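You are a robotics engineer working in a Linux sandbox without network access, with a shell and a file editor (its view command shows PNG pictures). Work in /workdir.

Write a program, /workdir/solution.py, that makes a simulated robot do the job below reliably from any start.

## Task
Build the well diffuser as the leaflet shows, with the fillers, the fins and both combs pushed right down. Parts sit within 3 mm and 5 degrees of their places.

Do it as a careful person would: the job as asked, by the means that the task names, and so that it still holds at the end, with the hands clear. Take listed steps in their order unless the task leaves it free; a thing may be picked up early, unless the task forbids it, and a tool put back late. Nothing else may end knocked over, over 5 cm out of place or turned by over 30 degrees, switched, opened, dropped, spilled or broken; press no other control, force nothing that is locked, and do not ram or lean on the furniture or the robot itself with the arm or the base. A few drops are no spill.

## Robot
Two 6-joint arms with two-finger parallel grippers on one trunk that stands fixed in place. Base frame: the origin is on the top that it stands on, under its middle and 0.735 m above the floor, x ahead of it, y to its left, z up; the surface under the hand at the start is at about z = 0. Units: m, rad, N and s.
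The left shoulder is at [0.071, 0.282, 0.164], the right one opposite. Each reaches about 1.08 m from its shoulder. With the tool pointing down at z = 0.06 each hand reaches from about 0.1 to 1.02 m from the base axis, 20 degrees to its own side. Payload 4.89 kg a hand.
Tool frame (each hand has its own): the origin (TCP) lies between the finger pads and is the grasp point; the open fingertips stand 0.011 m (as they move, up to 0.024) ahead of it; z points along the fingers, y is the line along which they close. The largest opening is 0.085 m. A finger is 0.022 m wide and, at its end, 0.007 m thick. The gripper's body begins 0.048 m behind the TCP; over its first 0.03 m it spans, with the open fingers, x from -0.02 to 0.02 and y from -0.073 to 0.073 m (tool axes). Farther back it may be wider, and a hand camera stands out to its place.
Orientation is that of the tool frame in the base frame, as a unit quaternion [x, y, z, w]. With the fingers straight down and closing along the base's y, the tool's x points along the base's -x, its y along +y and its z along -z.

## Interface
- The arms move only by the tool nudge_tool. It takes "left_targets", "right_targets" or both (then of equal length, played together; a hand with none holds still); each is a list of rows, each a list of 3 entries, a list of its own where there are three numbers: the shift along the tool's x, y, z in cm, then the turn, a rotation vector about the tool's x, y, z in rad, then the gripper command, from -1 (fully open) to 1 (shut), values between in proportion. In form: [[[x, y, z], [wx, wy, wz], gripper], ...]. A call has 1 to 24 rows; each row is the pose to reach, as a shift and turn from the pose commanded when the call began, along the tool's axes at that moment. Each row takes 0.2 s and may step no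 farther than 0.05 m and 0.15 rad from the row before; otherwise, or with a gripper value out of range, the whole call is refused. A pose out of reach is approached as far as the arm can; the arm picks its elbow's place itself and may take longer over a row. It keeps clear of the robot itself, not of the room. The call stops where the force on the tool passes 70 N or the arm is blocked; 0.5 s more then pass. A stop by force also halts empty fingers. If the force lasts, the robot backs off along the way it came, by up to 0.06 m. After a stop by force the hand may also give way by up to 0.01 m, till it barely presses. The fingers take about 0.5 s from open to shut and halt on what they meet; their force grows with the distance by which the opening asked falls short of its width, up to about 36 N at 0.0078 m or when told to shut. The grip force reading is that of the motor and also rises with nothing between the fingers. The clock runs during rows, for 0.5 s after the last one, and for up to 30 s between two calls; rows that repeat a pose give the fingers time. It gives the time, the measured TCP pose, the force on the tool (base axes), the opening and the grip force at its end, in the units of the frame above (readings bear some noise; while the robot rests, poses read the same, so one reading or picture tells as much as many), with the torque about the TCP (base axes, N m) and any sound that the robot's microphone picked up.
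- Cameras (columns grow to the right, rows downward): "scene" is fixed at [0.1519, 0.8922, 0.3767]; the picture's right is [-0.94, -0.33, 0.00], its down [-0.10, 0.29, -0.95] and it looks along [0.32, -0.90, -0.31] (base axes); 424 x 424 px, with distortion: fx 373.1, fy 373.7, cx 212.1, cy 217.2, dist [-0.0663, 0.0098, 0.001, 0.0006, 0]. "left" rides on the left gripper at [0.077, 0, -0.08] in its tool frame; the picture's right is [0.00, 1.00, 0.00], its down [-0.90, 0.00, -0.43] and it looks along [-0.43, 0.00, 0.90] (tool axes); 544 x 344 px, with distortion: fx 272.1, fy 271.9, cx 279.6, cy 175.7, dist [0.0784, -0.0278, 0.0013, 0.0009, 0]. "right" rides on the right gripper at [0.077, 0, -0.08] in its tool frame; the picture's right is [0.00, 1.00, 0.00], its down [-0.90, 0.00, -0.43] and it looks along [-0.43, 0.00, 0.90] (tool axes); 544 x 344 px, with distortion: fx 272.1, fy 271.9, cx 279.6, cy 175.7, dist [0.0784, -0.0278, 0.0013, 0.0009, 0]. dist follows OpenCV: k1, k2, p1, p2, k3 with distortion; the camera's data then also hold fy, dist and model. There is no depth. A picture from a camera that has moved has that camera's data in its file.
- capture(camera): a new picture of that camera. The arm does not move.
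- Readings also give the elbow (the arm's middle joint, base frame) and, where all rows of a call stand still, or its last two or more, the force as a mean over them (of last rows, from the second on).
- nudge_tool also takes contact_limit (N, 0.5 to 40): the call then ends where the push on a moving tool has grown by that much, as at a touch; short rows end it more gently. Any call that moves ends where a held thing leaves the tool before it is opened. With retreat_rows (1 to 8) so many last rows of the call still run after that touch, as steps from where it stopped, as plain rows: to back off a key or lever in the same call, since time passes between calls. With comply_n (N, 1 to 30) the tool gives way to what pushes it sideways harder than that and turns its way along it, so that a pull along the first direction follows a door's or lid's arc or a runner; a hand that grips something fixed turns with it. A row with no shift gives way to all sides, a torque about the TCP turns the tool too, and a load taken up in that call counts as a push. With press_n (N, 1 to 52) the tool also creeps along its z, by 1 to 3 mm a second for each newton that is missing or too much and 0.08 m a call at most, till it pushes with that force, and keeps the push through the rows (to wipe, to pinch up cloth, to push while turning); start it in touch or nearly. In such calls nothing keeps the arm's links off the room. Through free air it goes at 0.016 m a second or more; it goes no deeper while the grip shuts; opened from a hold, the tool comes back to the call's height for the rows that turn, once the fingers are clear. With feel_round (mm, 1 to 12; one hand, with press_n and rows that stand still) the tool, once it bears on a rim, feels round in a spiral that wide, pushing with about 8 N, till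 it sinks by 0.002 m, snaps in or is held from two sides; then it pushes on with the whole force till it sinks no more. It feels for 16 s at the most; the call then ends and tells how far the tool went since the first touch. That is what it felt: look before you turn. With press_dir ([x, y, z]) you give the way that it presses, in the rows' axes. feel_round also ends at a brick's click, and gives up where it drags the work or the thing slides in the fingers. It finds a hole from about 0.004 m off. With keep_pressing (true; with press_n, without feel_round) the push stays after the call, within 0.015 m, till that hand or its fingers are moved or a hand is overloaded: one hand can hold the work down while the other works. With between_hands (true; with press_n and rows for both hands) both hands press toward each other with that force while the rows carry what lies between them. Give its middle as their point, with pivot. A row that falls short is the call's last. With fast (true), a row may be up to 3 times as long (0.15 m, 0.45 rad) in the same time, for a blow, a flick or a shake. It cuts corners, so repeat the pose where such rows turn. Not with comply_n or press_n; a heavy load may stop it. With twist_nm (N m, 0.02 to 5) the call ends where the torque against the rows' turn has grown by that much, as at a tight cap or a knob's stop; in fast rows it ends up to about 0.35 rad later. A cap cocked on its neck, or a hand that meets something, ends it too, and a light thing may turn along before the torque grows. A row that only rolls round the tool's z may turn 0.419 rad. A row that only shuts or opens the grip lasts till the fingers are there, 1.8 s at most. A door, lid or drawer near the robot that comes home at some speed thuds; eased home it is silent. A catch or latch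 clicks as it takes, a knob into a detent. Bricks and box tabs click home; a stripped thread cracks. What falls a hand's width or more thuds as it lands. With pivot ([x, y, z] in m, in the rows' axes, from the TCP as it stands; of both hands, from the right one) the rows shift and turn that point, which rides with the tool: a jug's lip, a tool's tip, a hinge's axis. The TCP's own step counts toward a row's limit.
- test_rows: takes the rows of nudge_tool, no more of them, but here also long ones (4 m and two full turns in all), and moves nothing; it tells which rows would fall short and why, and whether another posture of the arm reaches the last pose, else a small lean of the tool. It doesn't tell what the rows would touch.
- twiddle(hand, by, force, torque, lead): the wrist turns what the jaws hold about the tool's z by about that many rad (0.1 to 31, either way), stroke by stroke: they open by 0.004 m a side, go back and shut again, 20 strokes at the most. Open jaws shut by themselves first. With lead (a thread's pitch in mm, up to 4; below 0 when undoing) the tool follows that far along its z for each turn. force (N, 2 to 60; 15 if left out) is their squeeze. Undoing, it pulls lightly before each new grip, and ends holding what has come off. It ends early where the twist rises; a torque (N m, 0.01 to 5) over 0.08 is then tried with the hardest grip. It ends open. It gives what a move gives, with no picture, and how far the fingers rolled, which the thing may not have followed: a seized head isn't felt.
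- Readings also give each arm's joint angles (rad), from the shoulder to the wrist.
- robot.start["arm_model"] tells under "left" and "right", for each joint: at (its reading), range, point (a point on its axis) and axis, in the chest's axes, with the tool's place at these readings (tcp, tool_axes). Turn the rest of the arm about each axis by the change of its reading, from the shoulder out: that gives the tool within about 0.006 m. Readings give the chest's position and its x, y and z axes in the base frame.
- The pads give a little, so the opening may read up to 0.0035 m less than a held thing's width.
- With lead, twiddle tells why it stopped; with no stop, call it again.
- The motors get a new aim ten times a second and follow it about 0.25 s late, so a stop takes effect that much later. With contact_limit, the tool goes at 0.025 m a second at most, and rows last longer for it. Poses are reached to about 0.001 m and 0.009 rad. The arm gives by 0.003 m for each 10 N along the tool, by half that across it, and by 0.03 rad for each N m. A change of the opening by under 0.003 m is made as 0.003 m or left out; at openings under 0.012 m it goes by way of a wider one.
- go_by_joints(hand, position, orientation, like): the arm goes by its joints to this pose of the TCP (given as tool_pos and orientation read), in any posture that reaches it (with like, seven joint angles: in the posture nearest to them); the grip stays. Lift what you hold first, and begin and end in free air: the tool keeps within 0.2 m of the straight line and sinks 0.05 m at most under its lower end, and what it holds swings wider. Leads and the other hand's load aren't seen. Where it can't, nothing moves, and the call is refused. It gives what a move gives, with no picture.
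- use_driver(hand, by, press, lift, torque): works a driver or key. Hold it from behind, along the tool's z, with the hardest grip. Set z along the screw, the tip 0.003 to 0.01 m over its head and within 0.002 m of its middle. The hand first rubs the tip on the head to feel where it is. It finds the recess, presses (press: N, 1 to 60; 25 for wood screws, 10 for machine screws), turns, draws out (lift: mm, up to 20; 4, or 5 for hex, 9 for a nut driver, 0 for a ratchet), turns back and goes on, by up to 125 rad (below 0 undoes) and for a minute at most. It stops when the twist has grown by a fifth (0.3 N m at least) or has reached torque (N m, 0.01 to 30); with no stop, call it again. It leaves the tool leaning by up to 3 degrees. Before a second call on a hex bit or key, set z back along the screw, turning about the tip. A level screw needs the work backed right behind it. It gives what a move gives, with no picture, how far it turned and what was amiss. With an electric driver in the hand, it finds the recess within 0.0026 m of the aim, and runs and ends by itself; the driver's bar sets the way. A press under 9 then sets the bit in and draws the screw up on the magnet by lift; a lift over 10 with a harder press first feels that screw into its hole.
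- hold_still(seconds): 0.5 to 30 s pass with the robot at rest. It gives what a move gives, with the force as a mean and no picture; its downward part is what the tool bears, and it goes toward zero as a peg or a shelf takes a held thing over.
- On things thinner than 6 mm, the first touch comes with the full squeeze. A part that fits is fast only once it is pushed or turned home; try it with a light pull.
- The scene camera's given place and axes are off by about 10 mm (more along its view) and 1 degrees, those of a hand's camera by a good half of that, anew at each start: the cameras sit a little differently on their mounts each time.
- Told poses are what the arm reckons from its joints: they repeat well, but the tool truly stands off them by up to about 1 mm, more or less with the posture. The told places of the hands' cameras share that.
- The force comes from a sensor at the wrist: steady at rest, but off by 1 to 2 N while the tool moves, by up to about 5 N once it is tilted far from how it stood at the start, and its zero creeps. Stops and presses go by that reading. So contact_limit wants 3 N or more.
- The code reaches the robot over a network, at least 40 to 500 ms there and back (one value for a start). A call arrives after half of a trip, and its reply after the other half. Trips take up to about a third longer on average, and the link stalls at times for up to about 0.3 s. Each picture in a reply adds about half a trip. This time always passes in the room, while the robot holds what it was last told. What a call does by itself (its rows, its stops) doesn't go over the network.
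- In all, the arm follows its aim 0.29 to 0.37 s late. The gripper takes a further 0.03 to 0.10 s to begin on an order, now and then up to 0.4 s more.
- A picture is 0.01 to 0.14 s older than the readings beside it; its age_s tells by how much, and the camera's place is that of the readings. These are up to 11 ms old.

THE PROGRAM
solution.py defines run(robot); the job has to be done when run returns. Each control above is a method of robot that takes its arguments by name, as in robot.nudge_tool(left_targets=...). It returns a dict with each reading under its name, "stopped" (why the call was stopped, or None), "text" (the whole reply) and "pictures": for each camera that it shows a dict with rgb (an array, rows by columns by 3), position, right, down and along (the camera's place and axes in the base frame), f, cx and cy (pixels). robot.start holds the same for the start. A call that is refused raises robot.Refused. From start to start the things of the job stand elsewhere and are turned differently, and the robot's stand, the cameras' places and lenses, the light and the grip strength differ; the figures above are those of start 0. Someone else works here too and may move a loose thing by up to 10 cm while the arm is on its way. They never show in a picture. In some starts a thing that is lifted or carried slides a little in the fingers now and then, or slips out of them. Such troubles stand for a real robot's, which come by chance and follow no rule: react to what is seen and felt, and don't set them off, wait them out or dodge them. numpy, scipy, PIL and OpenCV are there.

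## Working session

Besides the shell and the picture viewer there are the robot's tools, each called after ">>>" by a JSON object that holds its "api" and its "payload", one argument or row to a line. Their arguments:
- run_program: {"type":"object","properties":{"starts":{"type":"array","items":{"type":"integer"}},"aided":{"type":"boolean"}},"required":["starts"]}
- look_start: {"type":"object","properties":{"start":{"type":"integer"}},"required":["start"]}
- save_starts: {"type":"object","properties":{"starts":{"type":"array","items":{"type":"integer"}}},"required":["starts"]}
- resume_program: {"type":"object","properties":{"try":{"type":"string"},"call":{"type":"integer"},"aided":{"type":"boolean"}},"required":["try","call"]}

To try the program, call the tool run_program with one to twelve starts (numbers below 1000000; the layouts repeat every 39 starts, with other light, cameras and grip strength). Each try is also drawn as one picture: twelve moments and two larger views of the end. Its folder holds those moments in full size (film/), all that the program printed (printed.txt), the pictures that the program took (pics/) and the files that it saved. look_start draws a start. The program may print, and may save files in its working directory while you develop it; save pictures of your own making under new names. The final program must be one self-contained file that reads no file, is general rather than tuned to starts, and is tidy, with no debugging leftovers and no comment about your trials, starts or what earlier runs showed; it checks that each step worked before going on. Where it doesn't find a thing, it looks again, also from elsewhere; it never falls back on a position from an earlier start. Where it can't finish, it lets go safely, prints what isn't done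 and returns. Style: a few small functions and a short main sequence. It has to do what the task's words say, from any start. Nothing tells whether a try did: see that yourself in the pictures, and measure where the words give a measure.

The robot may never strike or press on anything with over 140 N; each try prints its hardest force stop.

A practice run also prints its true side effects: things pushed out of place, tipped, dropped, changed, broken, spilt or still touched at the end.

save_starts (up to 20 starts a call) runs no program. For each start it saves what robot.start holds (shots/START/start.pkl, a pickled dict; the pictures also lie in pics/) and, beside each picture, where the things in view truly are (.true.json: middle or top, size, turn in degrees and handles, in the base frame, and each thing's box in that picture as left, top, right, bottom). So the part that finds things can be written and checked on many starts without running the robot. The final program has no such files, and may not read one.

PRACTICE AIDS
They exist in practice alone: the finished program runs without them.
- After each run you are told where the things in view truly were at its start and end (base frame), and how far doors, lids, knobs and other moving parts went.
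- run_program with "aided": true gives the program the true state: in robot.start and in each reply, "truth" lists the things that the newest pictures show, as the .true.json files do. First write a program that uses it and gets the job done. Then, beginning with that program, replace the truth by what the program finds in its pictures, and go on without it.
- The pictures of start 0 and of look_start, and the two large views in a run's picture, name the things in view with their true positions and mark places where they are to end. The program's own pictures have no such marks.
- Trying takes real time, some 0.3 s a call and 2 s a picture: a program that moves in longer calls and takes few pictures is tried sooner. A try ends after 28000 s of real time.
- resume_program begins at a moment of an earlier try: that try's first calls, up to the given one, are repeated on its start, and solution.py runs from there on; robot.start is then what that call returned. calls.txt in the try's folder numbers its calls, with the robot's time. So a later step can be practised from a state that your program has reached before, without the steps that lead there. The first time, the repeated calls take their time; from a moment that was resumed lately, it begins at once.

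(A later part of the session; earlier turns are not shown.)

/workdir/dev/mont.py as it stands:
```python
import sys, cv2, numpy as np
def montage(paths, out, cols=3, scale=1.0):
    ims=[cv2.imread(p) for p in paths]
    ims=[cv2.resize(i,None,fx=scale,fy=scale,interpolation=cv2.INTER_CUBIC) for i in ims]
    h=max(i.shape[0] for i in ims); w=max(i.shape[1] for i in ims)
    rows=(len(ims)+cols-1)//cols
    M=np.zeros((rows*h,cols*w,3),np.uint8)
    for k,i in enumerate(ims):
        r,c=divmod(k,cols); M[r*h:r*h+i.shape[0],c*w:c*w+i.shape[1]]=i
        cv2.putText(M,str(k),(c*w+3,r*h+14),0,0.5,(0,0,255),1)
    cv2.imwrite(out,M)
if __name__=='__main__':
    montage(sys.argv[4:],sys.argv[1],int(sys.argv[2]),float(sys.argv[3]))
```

View /workdir/dev/m.png

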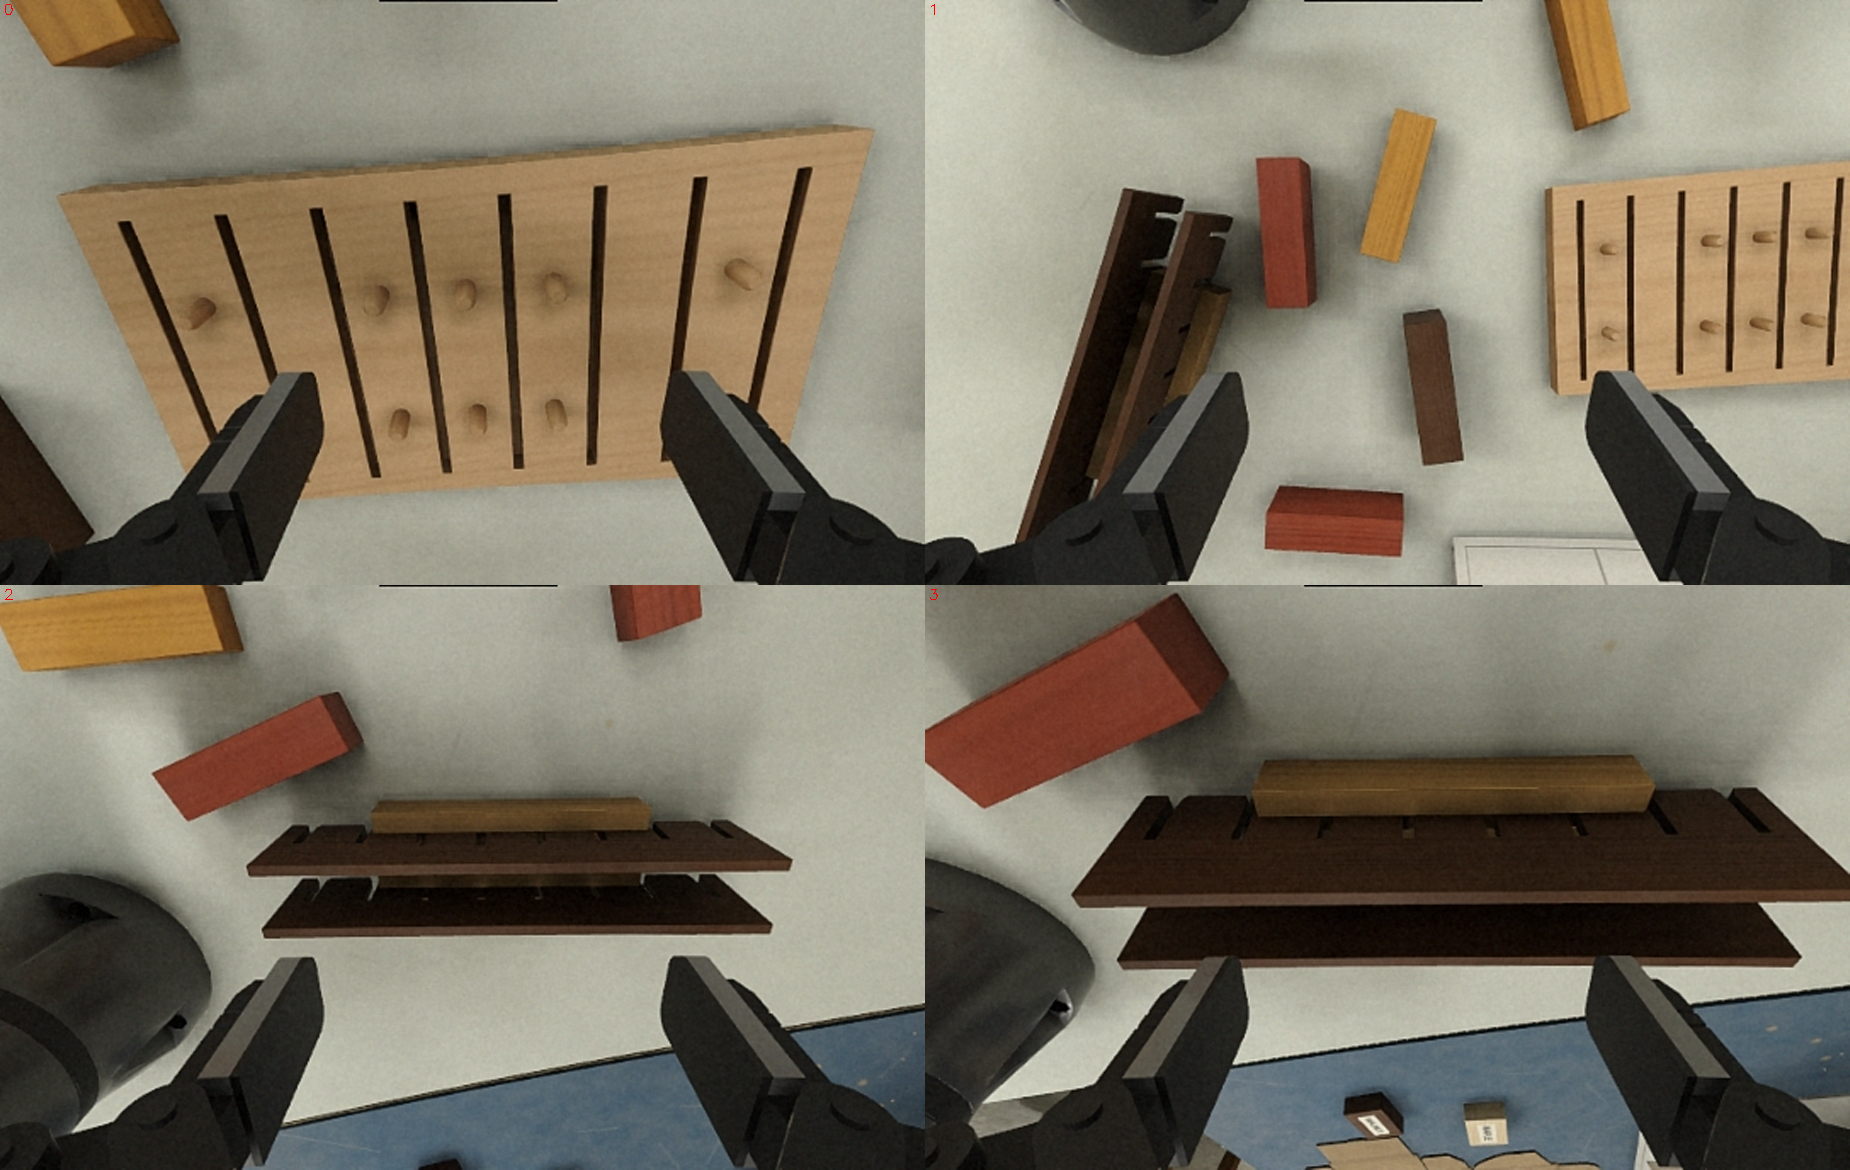

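View /workdir/dev/m2.png

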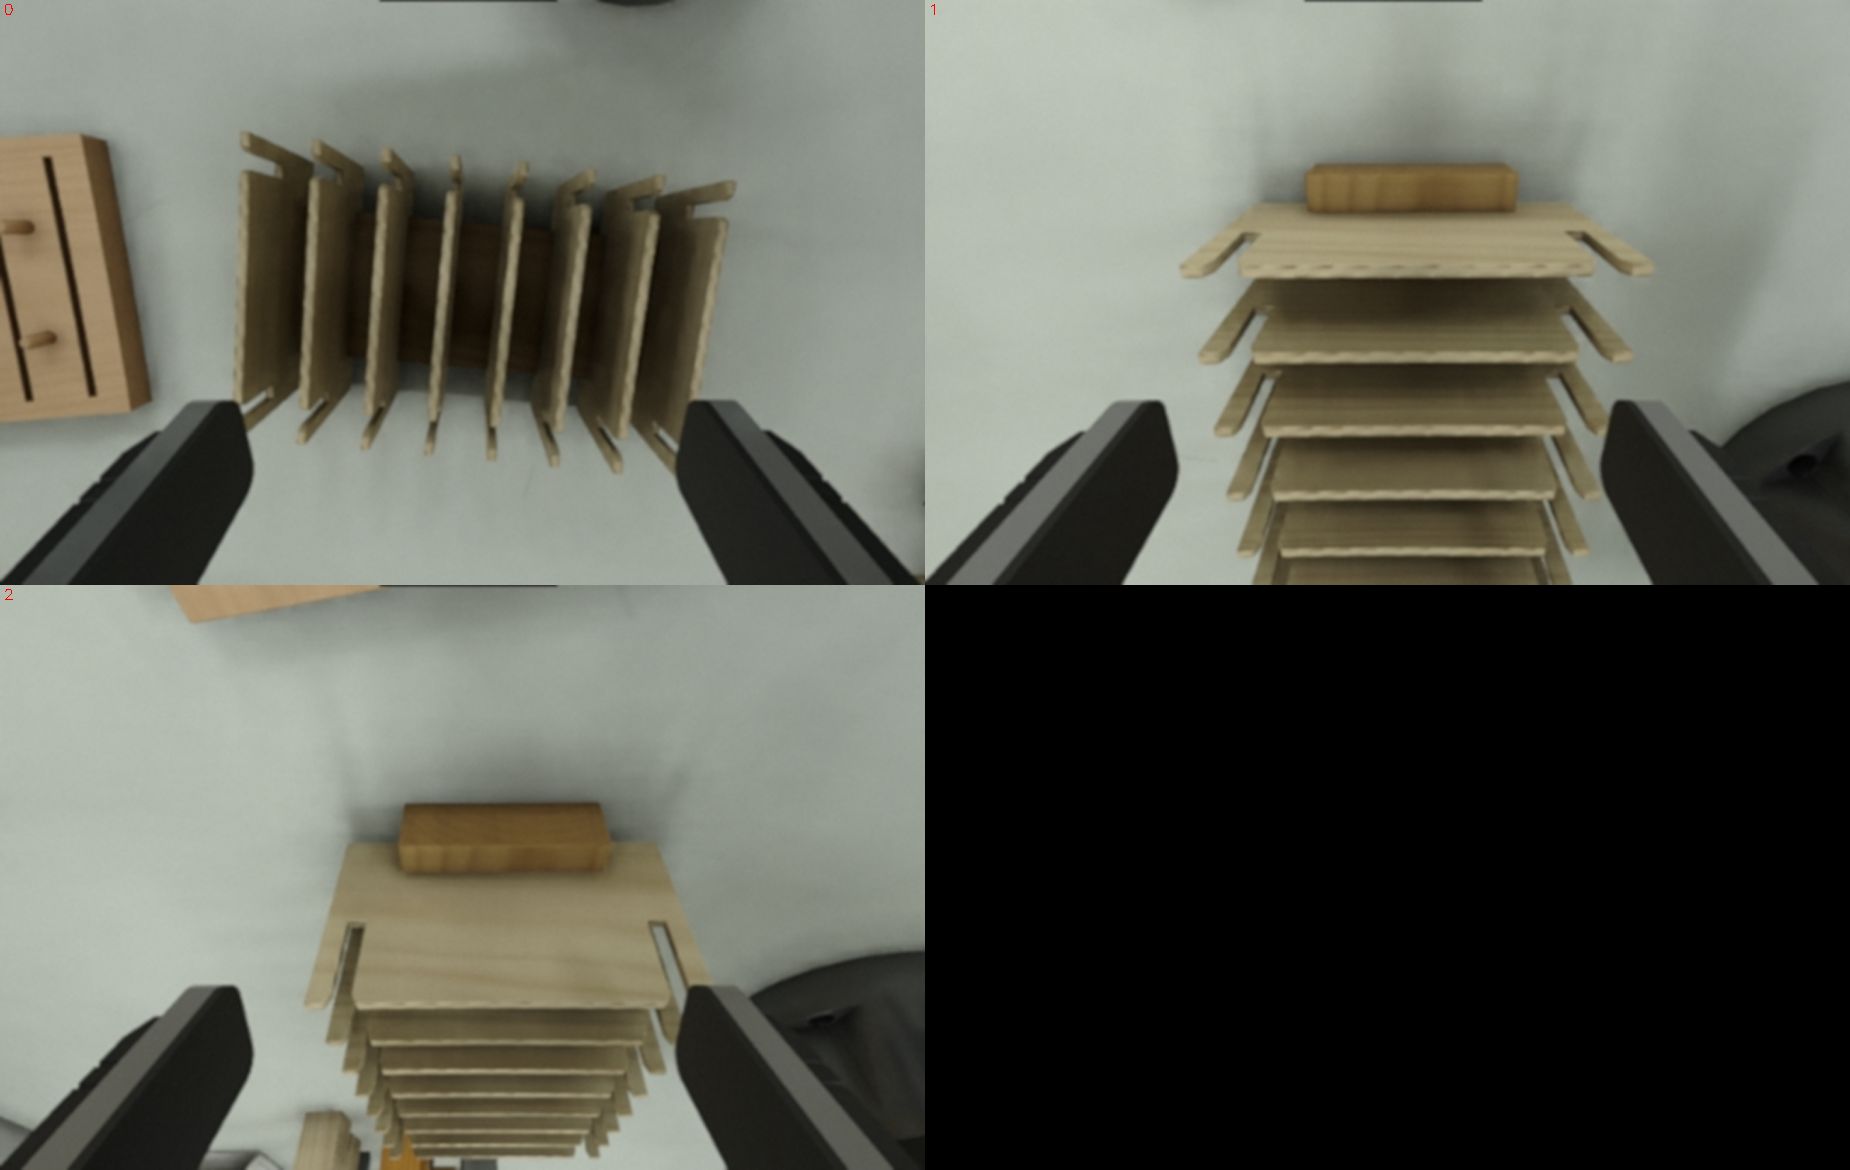

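```bash
cd /workdir; python3 - <<'E'
import pickle, numpy as np
from scipy.spatial.transform import Rotation as Rot
np.set_printoptions(precision=4,suppress=True,linewidth=200)
for s in range(0,39,3):
    st=pickle.load(open(f'shots/{s}/start.pkl','rb'))
    for h in ['left','right']:
        p=st['pictures'][h]; R=np.array(st['arm_model'][h]['tool_axes']).T
        C=np.array([p['right'],p['down'],p['along']]).T
        print(s,h,R.T@(p['position']-st[h+'_tool_pos']), np.degrees(Rot.from_matrix(R.T@C).as_euler('zyx')), p['f'],p['fy'],p['cx'],p['cy'],p['dist'],p['rgb'].shape)
E
python3 dev/mont.py dev/m.png 4 0.8 $(for i in 0 1 2 3 4 5 6 8 9 10; do echo shots/$i/pics/000_left.png shots/$i/pics/000_right.png; done)
```

```text
0 left [ 0.0765  0.0003 -0.0805] [ 89.9387 -25.4982   0.0344] 272.1 271.9 279.6 175.7 [ 0.0784 -0.0278  0.0013  0.0009  0.    ] (344, 544, 3)
0 right [ 0.077  -0.0003 -0.0795] [ 89.9409 -25.514    0.0258] 272.1 271.9 279.6 175.7 [ 0.0784 -0.0278  0.0013  0.0009  0.    ] (344, 544, 3)
3 left [ 0.0767  0.0001 -0.0804] [ 89.9808 -25.4993   0.0411] 272.1 271.9 279.6 175.7 [ 0.0784 -0.0278  0.0013  0.0009  0.    ] (344, 544, 3)
3 right [ 0.0766 -0.0004 -0.0796] [ 89.983  -25.5059   0.0505] 272.1 271.9 279.6 175.7 [ 0.0784 -0.0278  0.0013  0.0009  0.    ] (344, 544, 3)
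6 left [ 0.0766 -0.0002 -0.0803] [ 90.0802 -25.6247   0.0121] 272.1 271.9 279.6 175.7 [ 0.0784 -0.0278  0.0013  0.0009  0.    ] (344, 544, 3)
6 right [ 0.077   0.0001 -0.0794] [ 90.0589 -25.6094   0.0307] 272.1 271.9 279.6 175.7 [ 0.0784 -0.0278  0.0013  0.0009  0.    ] (344, 544, 3)
9 left [ 0.0765 -0.0002 -0.0806] [ 89.9553 -25.5119   0.0038] 272.1 271.9 279.6 175.7 [ 0.0784 -0.0278  0.0013  0.0009  0.    ] (344, 544, 3)
9 right [ 0.0769 -0.0003 -0.0795] [ 89.9563 -25.5031  -0.0117] 272.1 271.9 279.6 175.7 [ 0.0784 -0.0278  0.0013  0.0009  0.    ] (344, 544, 3)
12 left [ 0.0769  0.0005 -0.0808] [ 89.9552 -25.5222  -0.0661] 272.1 271.9 279.6 175.7 [ 0.0784 -0.0278  0.0013  0.0009  0.    ] (344, 544, 3)
12 right [ 0.0766  0.0003 -0.0795] [ 89.9603 -25.5015  -0.0635] 272.1 271.9 279.6 175.7 [ 0.0784 -0.0278  0.0013  0.0009  0.    ] (344, 544, 3)
15 left [ 0.0781  0.0005 -0.08  ] [ 90.0117 -25.4337  -0.0048] 272.1 271.9 279.6 175.7 [ 0.0784 -0.0278  0.0013  0.0009  0.    ] (344, 544, 3)
15 right [ 0.0767  0.0003 -0.0794] [ 90.0135 -25.4377  -0.0156] 272.1 271.9 279.6 175.7 [ 0.0784 -0.0278  0.0013  0.0009  0.    ] (344, 544, 3)
18 left [ 0.0768  0.0008 -0.0808] [ 90.0011 -25.5239   0.0228] 272.1 271.9 279.6 175.7 [ 0.0784 -0.0278  0.0013  0.0009  0.    ] (344, 544, 3)
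18 right [ 0.0766  0.0003 -0.0792] [ 89.9857 -25.5033   0.0111] 272.1 271.9 279.6 175.7 [ 0.0784 -0.0278  0.0013  0.0009  0.    ] (344, 544, 3)
21 left [ 0.0771 -0.0002 -0.0802] [ 90.0107 -25.459   -0.0062] 272.1 271.9 279.6 175.7 [ 0.0784 -0.0278  0.0013  0.0009  0.    ] (344, 544, 3)
21 right [ 0.0769  0.0001 -0.0798] [ 90.0233 -25.4557  -0.0076] 272.1 271.9 279.6 175.7 [ 0.0784 -0.0278  0.0013  0.0009  0.    ] (344, 544, 3)
24 left [ 0.0764 -0.0001 -0.0802] [ 89.9861 -25.5384  -0.0296] 272.1 271.9 279.6 175.7 [ 0.0784 -0.0278  0.0013  0.0009  0.    ] (344, 544, 3)
24 right [ 0.0768 -0.0001 -0.0794] [ 89.9966 -25.5402  -0.0467] 272.1 271.9 279.6 175.7 [ 0.0784 -0.0278  0.0013  0.0009  0.    ] (344, 544, 3)
27 left [ 0.077  -0.0007 -0.0806] [ 89.9558 -25.4009  -0.0384] 272.1 271.9 279.6 175.7 [ 0.0784 -0.0278  0.0013  0.0009  0.    ] (344, 544, 3)
27 right [ 0.0775 -0.0001 -0.0795] [ 89.9627 -25.4202  -0.0663] 272.1 271.9 279.6 175.7 [ 0.0784 -0.0278  0.0013  0.0009  0.    ] (344, 544, 3)
30 left [ 0.077   0.0001 -0.0805] [ 90.0159 -25.4178   0.0313] 272.1 271.9 279.6 175.7 [ 0.0784 -0.0278  0.0013  0.0009  0.    ] (344, 544, 3)
30 right [ 0.0772  0.0005 -0.0794] [ 90.0235 -25.4181   0.0288] 272.1 271.9 279.6 175.7 [ 0.0784 -0.0278  0.0013  0.0009  0.    ] (344, 544, 3)
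33 left [ 0.0763  0.0001 -0.0805] [ 90.0561 -25.4593   0.0765] 272.1 271.9 279.6 175.7 [ 0.0784 -0.0278  0.0013  0.0009  0.    ] (344, 544, 3)
33 right [ 0.0769 -0.0001 -0.0793] [ 90.0715 -25.46     0.0868] 272.1 271.9 279.6 175.7 [ 0.0784 -0.0278  0.0013  0.0009  0.    ] (344, 544, 3)
36 left [ 0.0765 -0.0002 -0.0805] [ 90.0041 -25.5361   0.0064] 272.1 271.9 279.6 175.7 [ 0.0784 -0.0278  0.0013  0.0009  0.    ] (344, 544, 3)
36 right [ 0.077  -0.0004 -0.0798] [ 90.0229 -25.5366  -0.0001] 272.1 271.9 279.6 175.7 [ 0.0784 -0.0278  0.0013  0.0009  0.    ] (344, 544, 3)
```

View /workdir/dev/m.png

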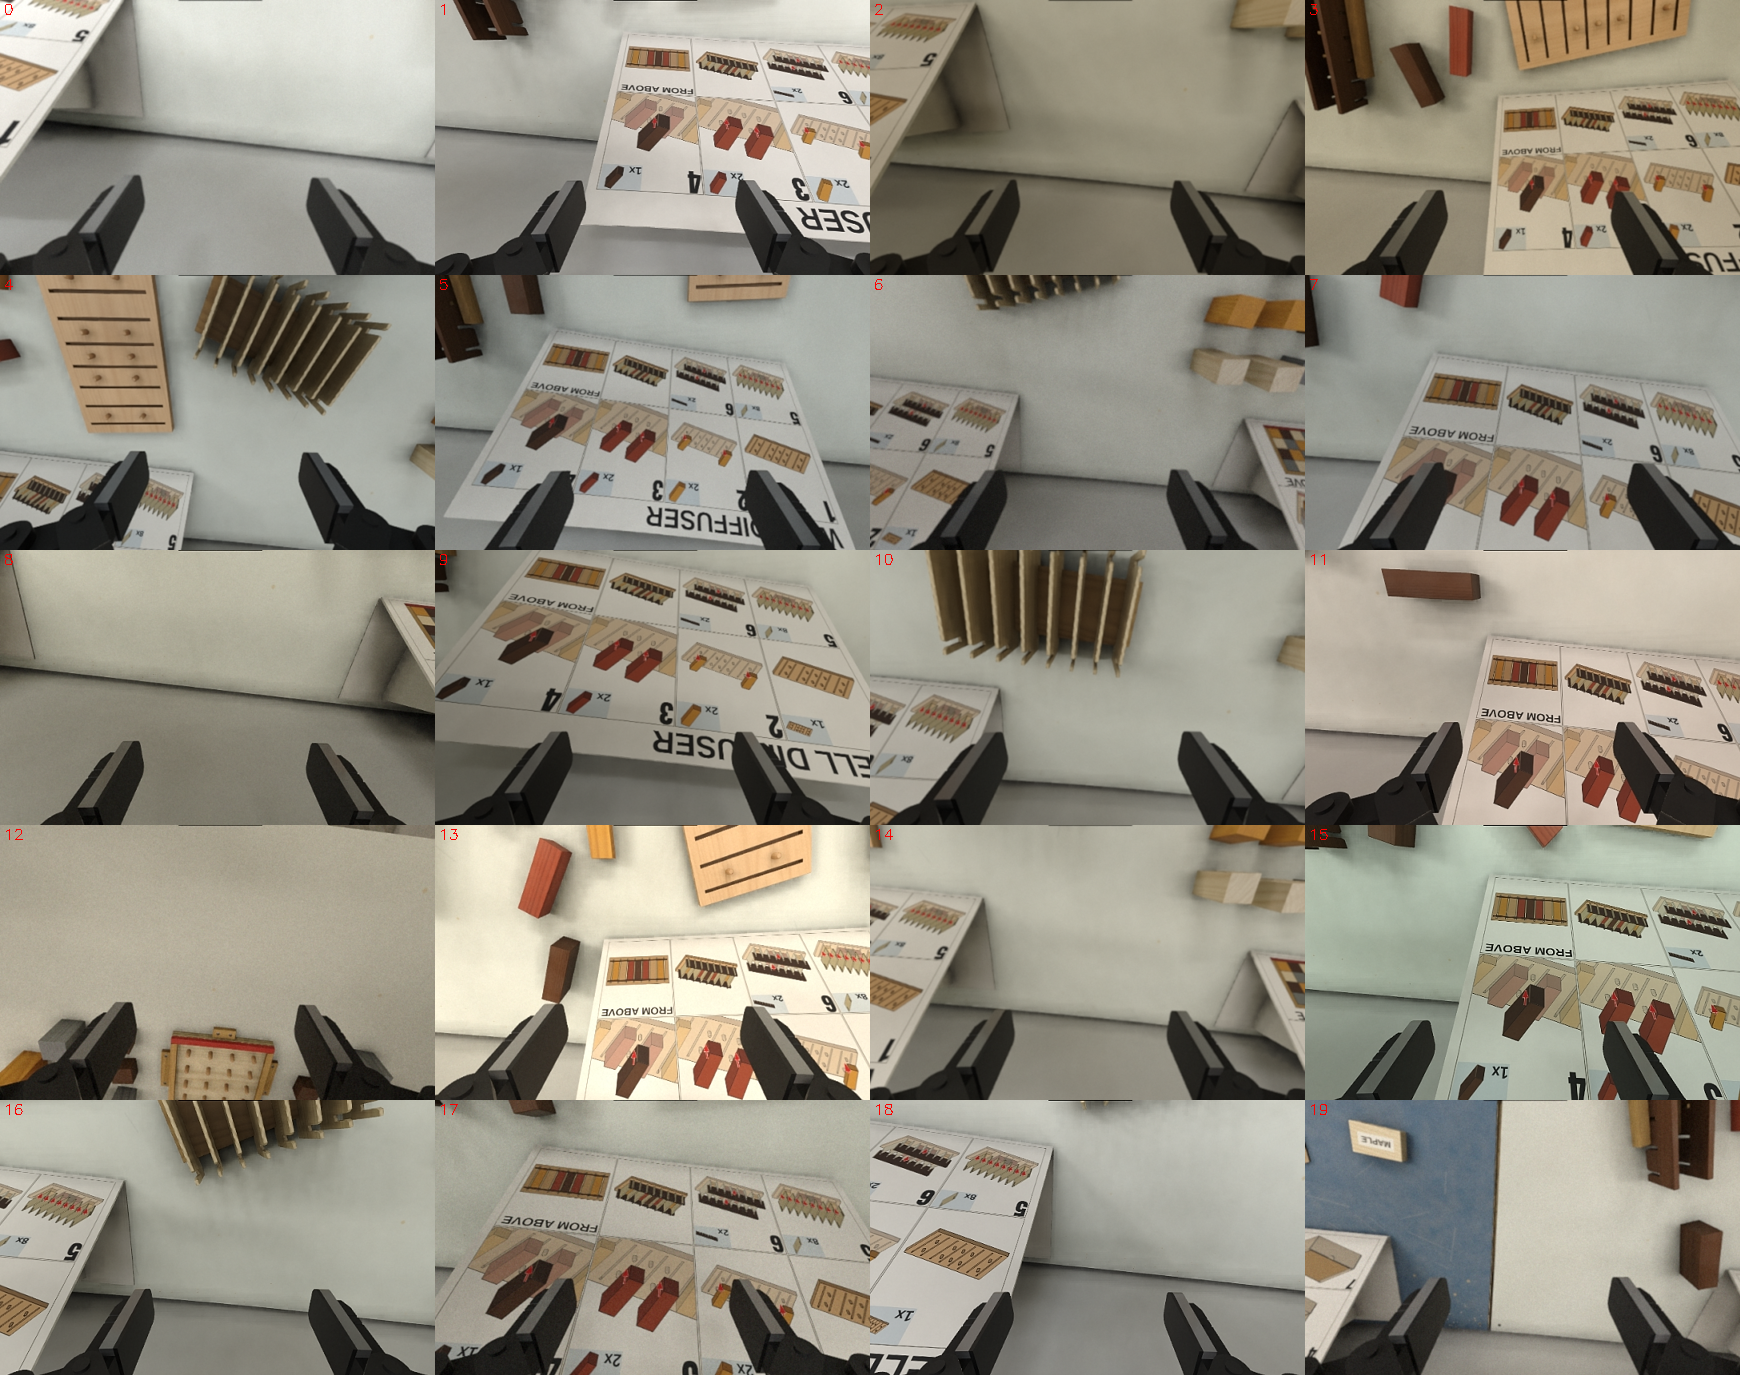

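```bash
cd /workdir; cat > dev/lib0.py <<'E'
import pickle
import numpy as np
from scipy.spatial.transform import Rotation as Rot

def down(yaw=0.0, pitch=0.0, roll=0.0):
    return (Rot.from_euler('z', yaw) * Rot.from_euler('y', pitch) * Rot.from_euler('x', roll)* Rot.from_quat([0,1,0,0])).as_matrix()
LOG=[]
CAMP=np.array([0.077,0,-0.08]); CAMA=np.array([-np.sin(np.radians(25.5)),0,np.cos(np.radians(25.5))])
class Arm:
    def __init__(s, robot, side):
        s.r, s.side = robot, side
        s.take(robot.start)
        s.g = -1.0
    def take(s, r):
        s.last=r
        s.p = np.array(r[s.side+'_tool_pos']); s.R = Rot.from_quat(r[s.side+'_orientation']).as_matrix()
        s.f=np.array(r[s.side+'_ft_force']); s.w=r[s.side+'_grip_width']
    def go(s, p, R=None, g=None, step=0.04, hold=0, quiet=False, **kw):
        R = s.R if R is None else R
        g = s.g if g is None else g
        p = np.array(p, float)
        d = s.R.T @ (p - s.p); w = Rot.from_matrix(s.R.T @ R).as_rotvec()
        n = int(max(1, np.ceil(np.linalg.norm(d)/step), np.ceil(np.linalg.norm(w)/0.14)))
        if n+hold>24:
            s.go(s.p+(p-s.p)/2, s.R@Rot.from_rotvec(w/2).as_matrix(), g, step, **kw)
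            return s.go(p,R,g,step,hold,**kw)
        rows = [[list(d*100*k/n), list(w*k/n), g] for k in list(range(1, n+1))+[n]*hold]
        s.take(s.r.nudge_tool(**{s.side+'_targets': rows}, **kw)); s.g=g
        if not quiet: print(s.side, 'cmd', p.round(4), 'err mm', ((s.p-p)*1e3).round(1), 'mrad',(Rot.from_matrix(s.R@R.T).as_rotvec()*1e3).round(0), 'F',s.f,'T',s.last[s.side+'_torque'],'w',s.w, s.last[s.side+'_grasp_force'], s.last['stopped'] or '')
        return s.last
    def snap(s, tag=''):
        r=s.r.capture(camera=s.side)
        LOG.append(dict(tag=tag,side=s.side,pic=r['pictures'][s.side],read={k:v for k,v in s.last.items() if k not in('pictures',)},truth=r.get('truth')))
        return r['pictures'][s.side]
    def look(s, at, dist, yaw, pitch, roll=0, tag='', off=0.2):
        R=down(yaw,pitch,roll)
        a=Rot.from_rotvec([0,off,0]).apply(CAMA)
        s.go(np.array(at)-R@(CAMP+dist*a),R,hold=1)
        return s.snap(tag)
    def test(s, poses):
        rows=[[list(s.R.T@(np.array(p)-s.p)*100), list(Rot.from_matrix(s.R.T@R).as_rotvec()), s.g] for p,R in poses]
        return s.r.test_rows(**{s.side+'_targets':rows})
def save(name='log.pkl'):
    pickle.dump(LOG,open(name,'wb'))
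E
cat dev/lib0.py - > solution.py <<'E'
def run(robot):
    L, R = Arm(robot,'left'), Arm(robot,'right')
    B=[t for t in robot.start['truth'] if 'board' in t['name']][0]
    c=np.array(B['centre'])
    for A in (R,L):
        p0=A.p.copy()
        A.go([0.35,A.p[1],0.33],down())
        for yaw,pitch,roll,d in [(0,0.25,0,0.3),(0,0.25,0,0.2),(0,0.6,0,0.22),(0,-0.1,0,0.22),(0.8,0.2,0,0.25),(1.5,0.2,0,0.28),(1.5,-0.1,0,0.22),(0,0.25,0.4,0.22),(0,0.25,-0.4,0.22),(-0.8,0.2,0,0.25),(-1.5,0.2,0,0.28),(-1.5,-0.1,0,0.22)]:
            A.look(c,d,yaw,pitch,roll,'board')
        A.go([0.35,p0[1]*1.5,0.33],down())
    # gripper shape
    L.go([0.35,0.13,0.25],down(0))
    R.look([0.35,0.13,0.29],0.25,0,-0.9,tag='x') if 0 else None
    R.go([0.35,-0.13,0.25],down(np.pi/2,-1.1))
    for g in (-1,0,0.6,1):
        L.go([0.35,0.10,0.22],down(np.pi/2),g,hold=4); R.snap('grip'); L.snap('self')
        LOG[-2]['other']=LOG[-1]['read']
    L.go([0.35,0.10,0.22],down(0),0.6,hold=4); R.snap('grip'); L.snap('self'); LOG[-2]['other']=LOG[-1]['read']
    L.go([0.35,0.45,0.33],down(0),-1)
    R.go([0.35,-0.3,0.25],down(0))
    for p in [(0.22,-0.40),(0.23,-0.48),(0.12,-0.26),(0.01,-0.28),(0.0,-0.14),(0.09,-0.59),(0.26,-0.4)]:
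        r=R.test([([p[0],p[1],0.2],down()),([p[0],p[1],0.02],down())]); print(p,{k:v for k,v in r.items() if k!='pictures'})
        r=L.test([([p[0],p[1],0.2],down()),([p[0],p[1],0.02],down())]); print('  L',r['text'])
    save()
E
```

```text
(no output)
```

>>> {"api": "run_program", "payload": {
  "starts": [7],
  "aided": true
}}

```text
start 7: the program ran to its end; ended at 105 s after 85 calls; force stops 0; side effects: none; picture: runs/006_start7/film.png
truly, at the start (base frame, m): grooved backboard middle [0.291, -0.005, 0.016], turned 94.0 degrees; low well filler middle [0.134, -0.13, 0.012], turned -73.0 degrees; low well filler middle [0.226, -0.256, 0.012], turned -105.0 degrees; middling well filler middle [0.257, -0.333, 0.018], turned 91.0 degrees; middling well filler middle [0.475, -0.303, 0.018], turned 176.0 degrees; high well filler middle [0.365, -0.231, 0.024], turned -82.0 degrees; plywood fin middle [0.3, 0.429, 0.045], turned -6.0 degrees; plywood fin middle [0.297, 0.401, 0.045], turned -6.0 degrees; plywood fin middle [0.295, 0.374, 0.045], turned -6.0 degrees; plywood fin middle [0.292, 0.346, 0.045], turned -6.0 degrees; plywood fin middle [0.289, 0.318, 0.045], turned -6.0 degrees; plywood fin middle [0.287, 0.29, 0.045], turned -6.0 degrees; plywood fin middle [0.284, 0.262, 0.045], turned -6.0 degrees; plywood fin middle [0.281, 0.234, 0.045], turned -6.0 degrees; walnut comb middle [0.368, -0.425, 0.04], turned -21.0 degrees; walnut comb middle [0.355, -0.458, 0.04], turned -21.0 degrees
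truly, at the end (base frame, m): grooved backboard middle [0.291, -0.005, 0.016], turned 94.0 degrees; low well filler middle [0.134, -0.13, 0.012], turned -73.0 degrees; low well filler middle [0.226, -0.256, 0.012], turned -105.0 degrees; middling well filler middle [0.257, -0.333, 0.018], turned 91.0 degrees; middling well filler middle [0.475, -0.303, 0.018], turned 176.0 degrees; high well filler middle [0.365, -0.231, 0.024], turned -82.0 degrees; plywood fin middle [0.3, 0.429, 0.045], turned -6.0 degrees; plywood fin middle [0.297, 0.401, 0.045], turned -6.0 degrees; plywood fin middle [0.295, 0.374, 0.045], turned -6.0 degrees; plywood fin middle [0.292, 0.346, 0.045], turned -6.0 degrees; plywood fin middle [0.289, 0.318, 0.045], turned -6.0 degrees; plywood fin middle [0.287, 0.29, 0.045], turned -6.0 degrees; plywood fin middle [0.284, 0.262, 0.045], turned -6.0 degrees; plywood fin middle [0.281, 0.234, 0.045], turned -6.0 degrees; walnut comb middle [0.368, -0.425, 0.04], turned -21.0 degrees; walnut comb middle [0.355, -0.458, 0.04], turned -21.0 degrees
91, -0.005, 0.016], 'size': [0.276, 0.152, 0.032], 'yaw': 94.0, 'tilt': 0, 'foot_top_z': [0.0, 0.032]}, {'name': 'low well filler', 'centre': [0.134, -0.13, 0.012], 'size': [0.029, 0.1, 0.024], 'yaw': -73.0, 'tilt': 0, 'foot_top_z': [0.0, 0.024]}, {'name': 'low well filler', 'centre': [0.226, -0.256, 0.012], 'size': [0.029, 0.1, 0.024], 'yaw': -105.0, 'tilt': 0, 'foot_top_z': [0.0, 0.024]}, {'name': 'middling well filler', 'centre': [0.257, -0.333, 0.018], 'size': [0.029, 0.1, 0.036], 'yaw': 91.0, 'tilt': 0, 'foot_top_z': [0.0, 0.036]}, {'name': 'middling well filler', 'centre': [0.475, -0.303, 0.018], 'size': [0.029, 0.1, 0.036], 'yaw': 176.0, 'tilt': 0, 'foot_top_z': [0.0, 0.036]}, {'name': 'high well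 filler', 'centre': [0.365, -0.231, 0.024], 'size': [0.029, 0.1, 0.048], 'yaw': -82.0, 'tilt': 0, 'foot_top_z': [0.0, 0.048]}, {'name': 'plywood fin', 'centre': [0.3, 0.429, 0.045], 'size': [0.13, 0.004, 0.074], 'yaw': -6.0, 'tilt': 0, 'foot_top_z': [0.008, 0.082]}, {'name': 'plywood fin', 'centre': [0.297, 0.401, 0.045], 'size': [0.13, 0.004, 0.074], 'yaw': -6.0, 'tilt': 0, 'foot_top_z': [0.008, 0.082]}, {'name': 'plywood fin', 'centre': [0.295, 0.374, 0.045], 'size': [0.13, 0.004, 0.074], 'yaw': -6.0, 'tilt': 0, 'foot_top_z': [0.008, 0.082]}, {'name': 'plywood fin', 'centre': [0.292, 0.346, 0.045], 'size': [0.13, 0.004, 0.074], 'yaw': -6.0, 'tilt': 0, 'foot_top_z': [0.008, 0.082]}, {'name': 'plywood fin', 'centre': [0.289, 0.318, 0.045], 'size': [0.13, 0.004, 0.074], 'yaw': -6.0, 'tilt': 0, 'foot_top_z': [0.008, 0.082]}, {'name': 'plywood fin', 'centre': [0.287, 0.29, 0.045], 'size': [0.13, 0.004, 0.074], 'yaw': -6.0, 'tilt': 0, 'foot_top_z': [0.008, 0.082]}, {'name': 'plywood fin', 'centre': [0.284, 0.262, 0.045], 'size': [0.13, 0.004, 0.074], 'yaw': -6.0, 'tilt': 0, 'foot_top_z': [0.008, 0.082]}, {'name': 'plywood fin', 'centre': [0.281, 0.234, 0.045], 'size': [0.13, 0.004, 0.074], 'yaw': -6.0, 'tilt': 0, 'foot_top_z': [0.008, 0.082]}, {'name': 'walnut comb', 'centre': [0.368, -0.425, 0.04], 'size': [0.266, 0.006, 0.064], 'yaw': -21.0, 'tilt': 0, 'foot_top_z': [0.008, 0.072]}, {'name': 'walnut comb', 'centre': [0.355, -0.458, 0.04], 'size': [0.266, 0.006, 0.064], 'yaw': -21.0, 'tilt': 0, 'foot_top_z': [0.008, 0.072]}]}
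  L left hand would fall short: row 1, 2 (row 1: the arm would meet the other arm; short by 0.186 m and 0.0 rad; no clear posture reaches the last pose from here; it does with the tool turned by [-0.524, 0.0, 0.0] rad about the base axes)
```

```bash
cd /workdir; ls runs/006_start7; sed "s/'truth'.*//" runs/006_start7/printed.txt | cut -c1-330 | awk 'NR<16 || NR>28'; cat > dev/lm.py <<'E'
import sys,pickle,cv2,numpy as np
def mont(ims,out,cols=3,scale=1.0,labels=None):
    ims=[cv2.resize(i,None,fx=scale,fy=scale,interpolation=cv2.INTER_CUBIC if scale>1 else cv2.INTER_AREA) for i in ims]
    h=max(i.shape[0] for i in ims); w=max(i.shape[1] for i in ims)
    M=np.zeros(((len(ims)+cols-1)//cols*h,cols*w,3),np.uint8)
    for k,i in enumerate(ims):
        r,c=divmod(k,cols); M[r*h:r*h+i.shape[0],c*w:c*w+i.shape[1]]=i
        cv2.putText(M,str(labels[k] if labels else k),(c*w+3,r*h+14),0,0.5,(255,0,0),1)
    cv2.imwrite(out,M[...,::-1])
if __name__=='__main__':
    L=pickle.load(open(sys.argv[1],'rb')); sel=sys.argv[4]
    idx=[int(x) for x in sel.split(',')] if sel[0].isdigit() else [i for i,e in enumerate(L) if sel in e['tag']]
    mont([L[i]['pic']['rgb'] for i in idx],'/workdir/dev/m.png',int(sys.argv[2]),float(sys.argv[3]),[f"{i} {L[i]['tag']}" for i in idx])
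E
python3 dev/lm.py runs/006_start7/log.pkl 4 0.85 24,26,28,30,32,25,27,29,31
```

```text
calls.txt
film
film.png
log.pkl
pics
printed.txt
solution.py
right cmd [ 0.35   -0.1972  0.33  ] err mm [ 0.5 -0.4 -0.3] mrad [ 0. -2.  0.] F [-0.3  0.4 -0.3] T [-0.04, -0.03, 0.0] w 0.0851 0.1 
right cmd [ 0.3473 -0.005   0.2194] err mm [-1.2  0.5 -0.2] mrad [-2. -1.  2.] F [-0.7 -0.6 -0.2] T [0.11, -0.13, -0.02] w 0.0851 0.0 
right cmd [ 0.3468 -0.005   0.1194] err mm [-0.3 -0.1  0.5] mrad [ 0. -1.  2.] F [ 0.   0.1 -0.8] T [0.0, 0.01, 0.0] w 0.0851 0.0 
right cmd [ 0.3858 -0.005   0.1128] err mm [0.4 0.1 0. ] mrad [ 1.  7. -3.] F [-1.4  0.1 -0.7] T [0.01, -0.17, -0.01] w 0.0851 0.0 
right cmd [ 0.3012 -0.005   0.1511] err mm [-0.3 -0.1  0.1] mrad [ 4. -0. -6.] F [ 0.1  0.3 -0.2] T [-0.04, 0.03, 0.0] w 0.0851 0.0 
right cmd [0.3247 0.0297 0.172 ] err mm [-0.9  0.1 -0.8] mrad [-7.  2.  8.] F [0.  0.  0.3] T [0.03, -0.02, 0.0] w 0.0851 0.0 
right cmd [0.2943 0.0418 0.202 ] err mm [ 0.5 -0.  -0.2] mrad [-1. -2. -6.] F [-0.2  0.6  0.6] T [-0.07, -0.02, -0.02] w 0.0851 0.0 
right cmd [0.2917 0.0052 0.1511] err mm [0.5 0.5 0.4] mrad [ 1. -1. -1.] F [-0.7 -0.3 -0.1] T [0.04, -0.1, 0.01] w 0.0851 0.0 
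right cmd [ 0.3443 -0.057   0.1292] err mm [ 0.1  0.6 -0. ] mrad [3. 1. 5.] F [-0.7  0.2 -1.2] T [0.06, -0.08, -0.02] w 0.0851 0.1 
right cmd [0.3443 0.047  0.1292] err mm [ 0.  -0.6 -0.4] mrad [-2. -2.  1.] F [-0.7  0.6  0.5] T [-0.04, -0.14, 0.03] w 0.0851 0.0 
right cmd [ 0.3247 -0.0397  0.172 ] err mm [ 0.2  0.4 -0.1] mrad [ 4.  1. -6.] F [-1.2  0.7 -0.7] T [-0.04, -0.16, -0.03] w 0.0851 0.0 
right cmd [ 0.2943 -0.0518  0.202 ] err mm [-0.2  0.1  0.2] mrad [-2. -2.  2.] F [-0.6  0.1 -0.3] T [0.01, -0.08, -0.02] w 0.0851 0.1 
right cmd [ 0.2917 -0.0152  0.1511] err mm [-0.3 -0.6 -0.3] mrad [-2. -2.  3.] F [-0.1  0.3  0.6] T [-0.03, -0.02, 0.0] w 0.0851 0.0 
right cmd [ 0.35   -0.2958  0.33  ] err mm [ 0.3  0.2 -0.8] mrad [6. 4. 2.] F [-0.2  0.6 -0.3] T [-0.08, -0.01, -0.01] w 0.0851 0.0 
left cmd [0.35  0.269 0.33 ] err mm [0.  0.6 0.1] mrad [-2. -6.  0.] F [ 0.5 -0.7  0.1] T [0.1, 0.07, -0.01] w 0.0851 0.0 
left cmd [0.35 0.13 0.25] err mm [ 0.7 -0.2 -0.8] mrad [6. 0. 4.] F [-0.3 -0.2  0.4] T [0.03, -0.03, 0.0] w 0.0851 0.1 
right cmd [ 0.35 -0.13  0.25] err mm [ 0.8 -0.4 -0.6] mrad [-2. -3. -7.] F [-3.   0.6 -1.7] T [0.17, -0.22, -0.39] w 0.0851 0.1 
left cmd [0.35 0.1  0.22] err mm [ 0.5 -0.3  0. ] mrad [ 0.  3. -7.] F [ 0.  -0.3  0.9] T [0.06, 0.01, -0.02] w 0.0851 0.1 
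left cmd [0.35 0.1  0.22] err mm [-0.7  0.8  0.2] mrad [-0. -6.  6.] F [ 1.1 -0.7  0.4] T [0.11, 0.16, -0.01] w 0.0429 0.1 
left cmd [0.35 0.1  0.22] err mm [ 0.6 -0.1  0.1] mrad [0. 3. 6.] F [ 0.3 -0.7  0.1] T [0.09, 0.04, 0.0] w 0.0168 0.0 
left cmd [0.35 0.1  0.22] err mm [-0.4 -0.2  0. ] mrad [ 0.  3. -3.] F [ 0.5 -0.5 -0.2] T [0.07, 0.07, -0.01] w 0.0 19.4 
left cmd [0.35 0.1  0.22] err mm [ 0.1 -0.3 -0.4] mrad [-6.  0.  0.] F [ 0.1 -0.4  0.5] T [0.07, 0.03, 0.01] w 0.0168 0.1 
left cmd [0.35 0.45 0.33] err mm [ 0.6 -0.2  0.9] mrad [-4. -4. -2.] F [ 0.8 -0.9  0.4] T [0.15, 0.11, 0.0] w 0.0851 0.0 
right cmd [ 0.35 -0.3   0.25] err mm [0.7 0.  0.3] mrad [ 2. -2.  6.] F [-0.5  0.5  0. ] T [-0.06, -0.07, 0.01] w 0.0851 0.1 
(0.22, -0.4) {'stopped': None, 'text': "right hand would fall short: row 1, 2 (row 1: the arm would meet the robot's body; short by 0.02 m and 0.0 rad; no clear posture reaches the last pose from here; it does with the tool turned by [-0.367, 0.367, 0.0] rad about the base axes)", 'right hand would fall short': "row 1, 2 (row 1:
  L left hand would fall short: row 1, 2 (row 1: the arm would meet the other arm; short by 0.19 m and 0.0 rad; no clear posture reaches the last pose from here; it does with the tool turned by [-0.524, 0.0, 0.0] rad about the base axes)
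(0.23, -0.48) {'stopped': None, 'text': "right hand would fall short: row 1, 2 (row 1: the arm would meet the robot's body; short by 0.065 m and 0.0 rad; no clear posture reaches the last pose from here; it does with the tool turned by [-0.192, 0.192, 0.0] rad about the base axes)", 'right hand would fall short': "row 1, 2 (row 
  L left hand would fall short: row 1, 2 (row 1: the arm would meet the other arm; short by 0.271 m and 0.0 rad; no clear posture reaches the last pose from here)
(0.12, -0.26) {'stopped': None, 'text': "right hand would fall short: row 2 (row 2: the arm would meet the robot's body; short by 0.141 m and 0.0 rad; no clear posture reaches the last pose from here; it does with the tool turned by [-0.192, -0.192, 0.0] rad about the base axes)", 'right hand would fall short': "row 2 (row 2: th
  L left hand would fall short: row 1, 2 (row 1: the arm would meet the other arm; short by 0.072 m and 0.0 rad; no clear posture reaches the last pose from here)
(0.01, -0.28) {'stopped': None, 'text': "right hand would fall short: row 1, 2 (row 1: the arm would meet the robot's body; short by 0.128 m and 0.0 rad; no clear posture reaches the last pose from here)", 'right hand would fall short': "row 1, 2 (row 1: the arm would meet the robot's body; short by 0.128 m and 0.0 rad; no clear
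  L left hand would fall short: row 1, 2 (row 1: the arm would meet the other arm; short by 0.154 m and 0.0 rad; no clear posture reaches the last pose from here)
(0.0, -0.14) {'stopped': None, 'text': 'every row is in reach', 'every row is in reach': '', 
  L left hand would fall short: row 1, 2 (row 1: the arm would meet the other arm; short by 0.014 m and 0.0 rad; no clear posture reaches the last pose from here; it does with the tool turned by [0.0, 0.262, 0.0] rad about the base axes)
(0.09, -0.59) {'stopped': None, 'text': "right hand would fall short: row 1, 2 (row 1: the arm would meet the robot's body; short by 0.249 m and 0.0 rad; no clear posture reaches the last pose from here; it does with the tool turned by [0.367, 0.367, 0.0] rad about the base axes)", 'right hand would fall short': "row 1, 2 (row 1
  L left hand would fall short: row 1, 2 (row 1: the arm would meet the other arm; short by 0.382 m and 0.0 rad; no clear posture reaches the last pose from here)
(0.26, -0.4) {'stopped': None, 'text': "right hand would fall short: row 2 (row 2: the arm would meet the robot's body; short by 0.082 m and 0.0 rad; another posture of the arm reaches the last pose)", 'right hand would fall short': "row 2 (row 2: the arm would meet the robot's body; short by 0.082 m and 0.0 rad; another posture
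  L left hand would fall short: row 1, 2 (row 1: the arm would meet the other arm; short by 0.186 m and 0.0 rad; no clear posture reaches the last pose from here; it does with the tool turned by [-0.524, 0.0, 0.0] rad about the base axes)
```

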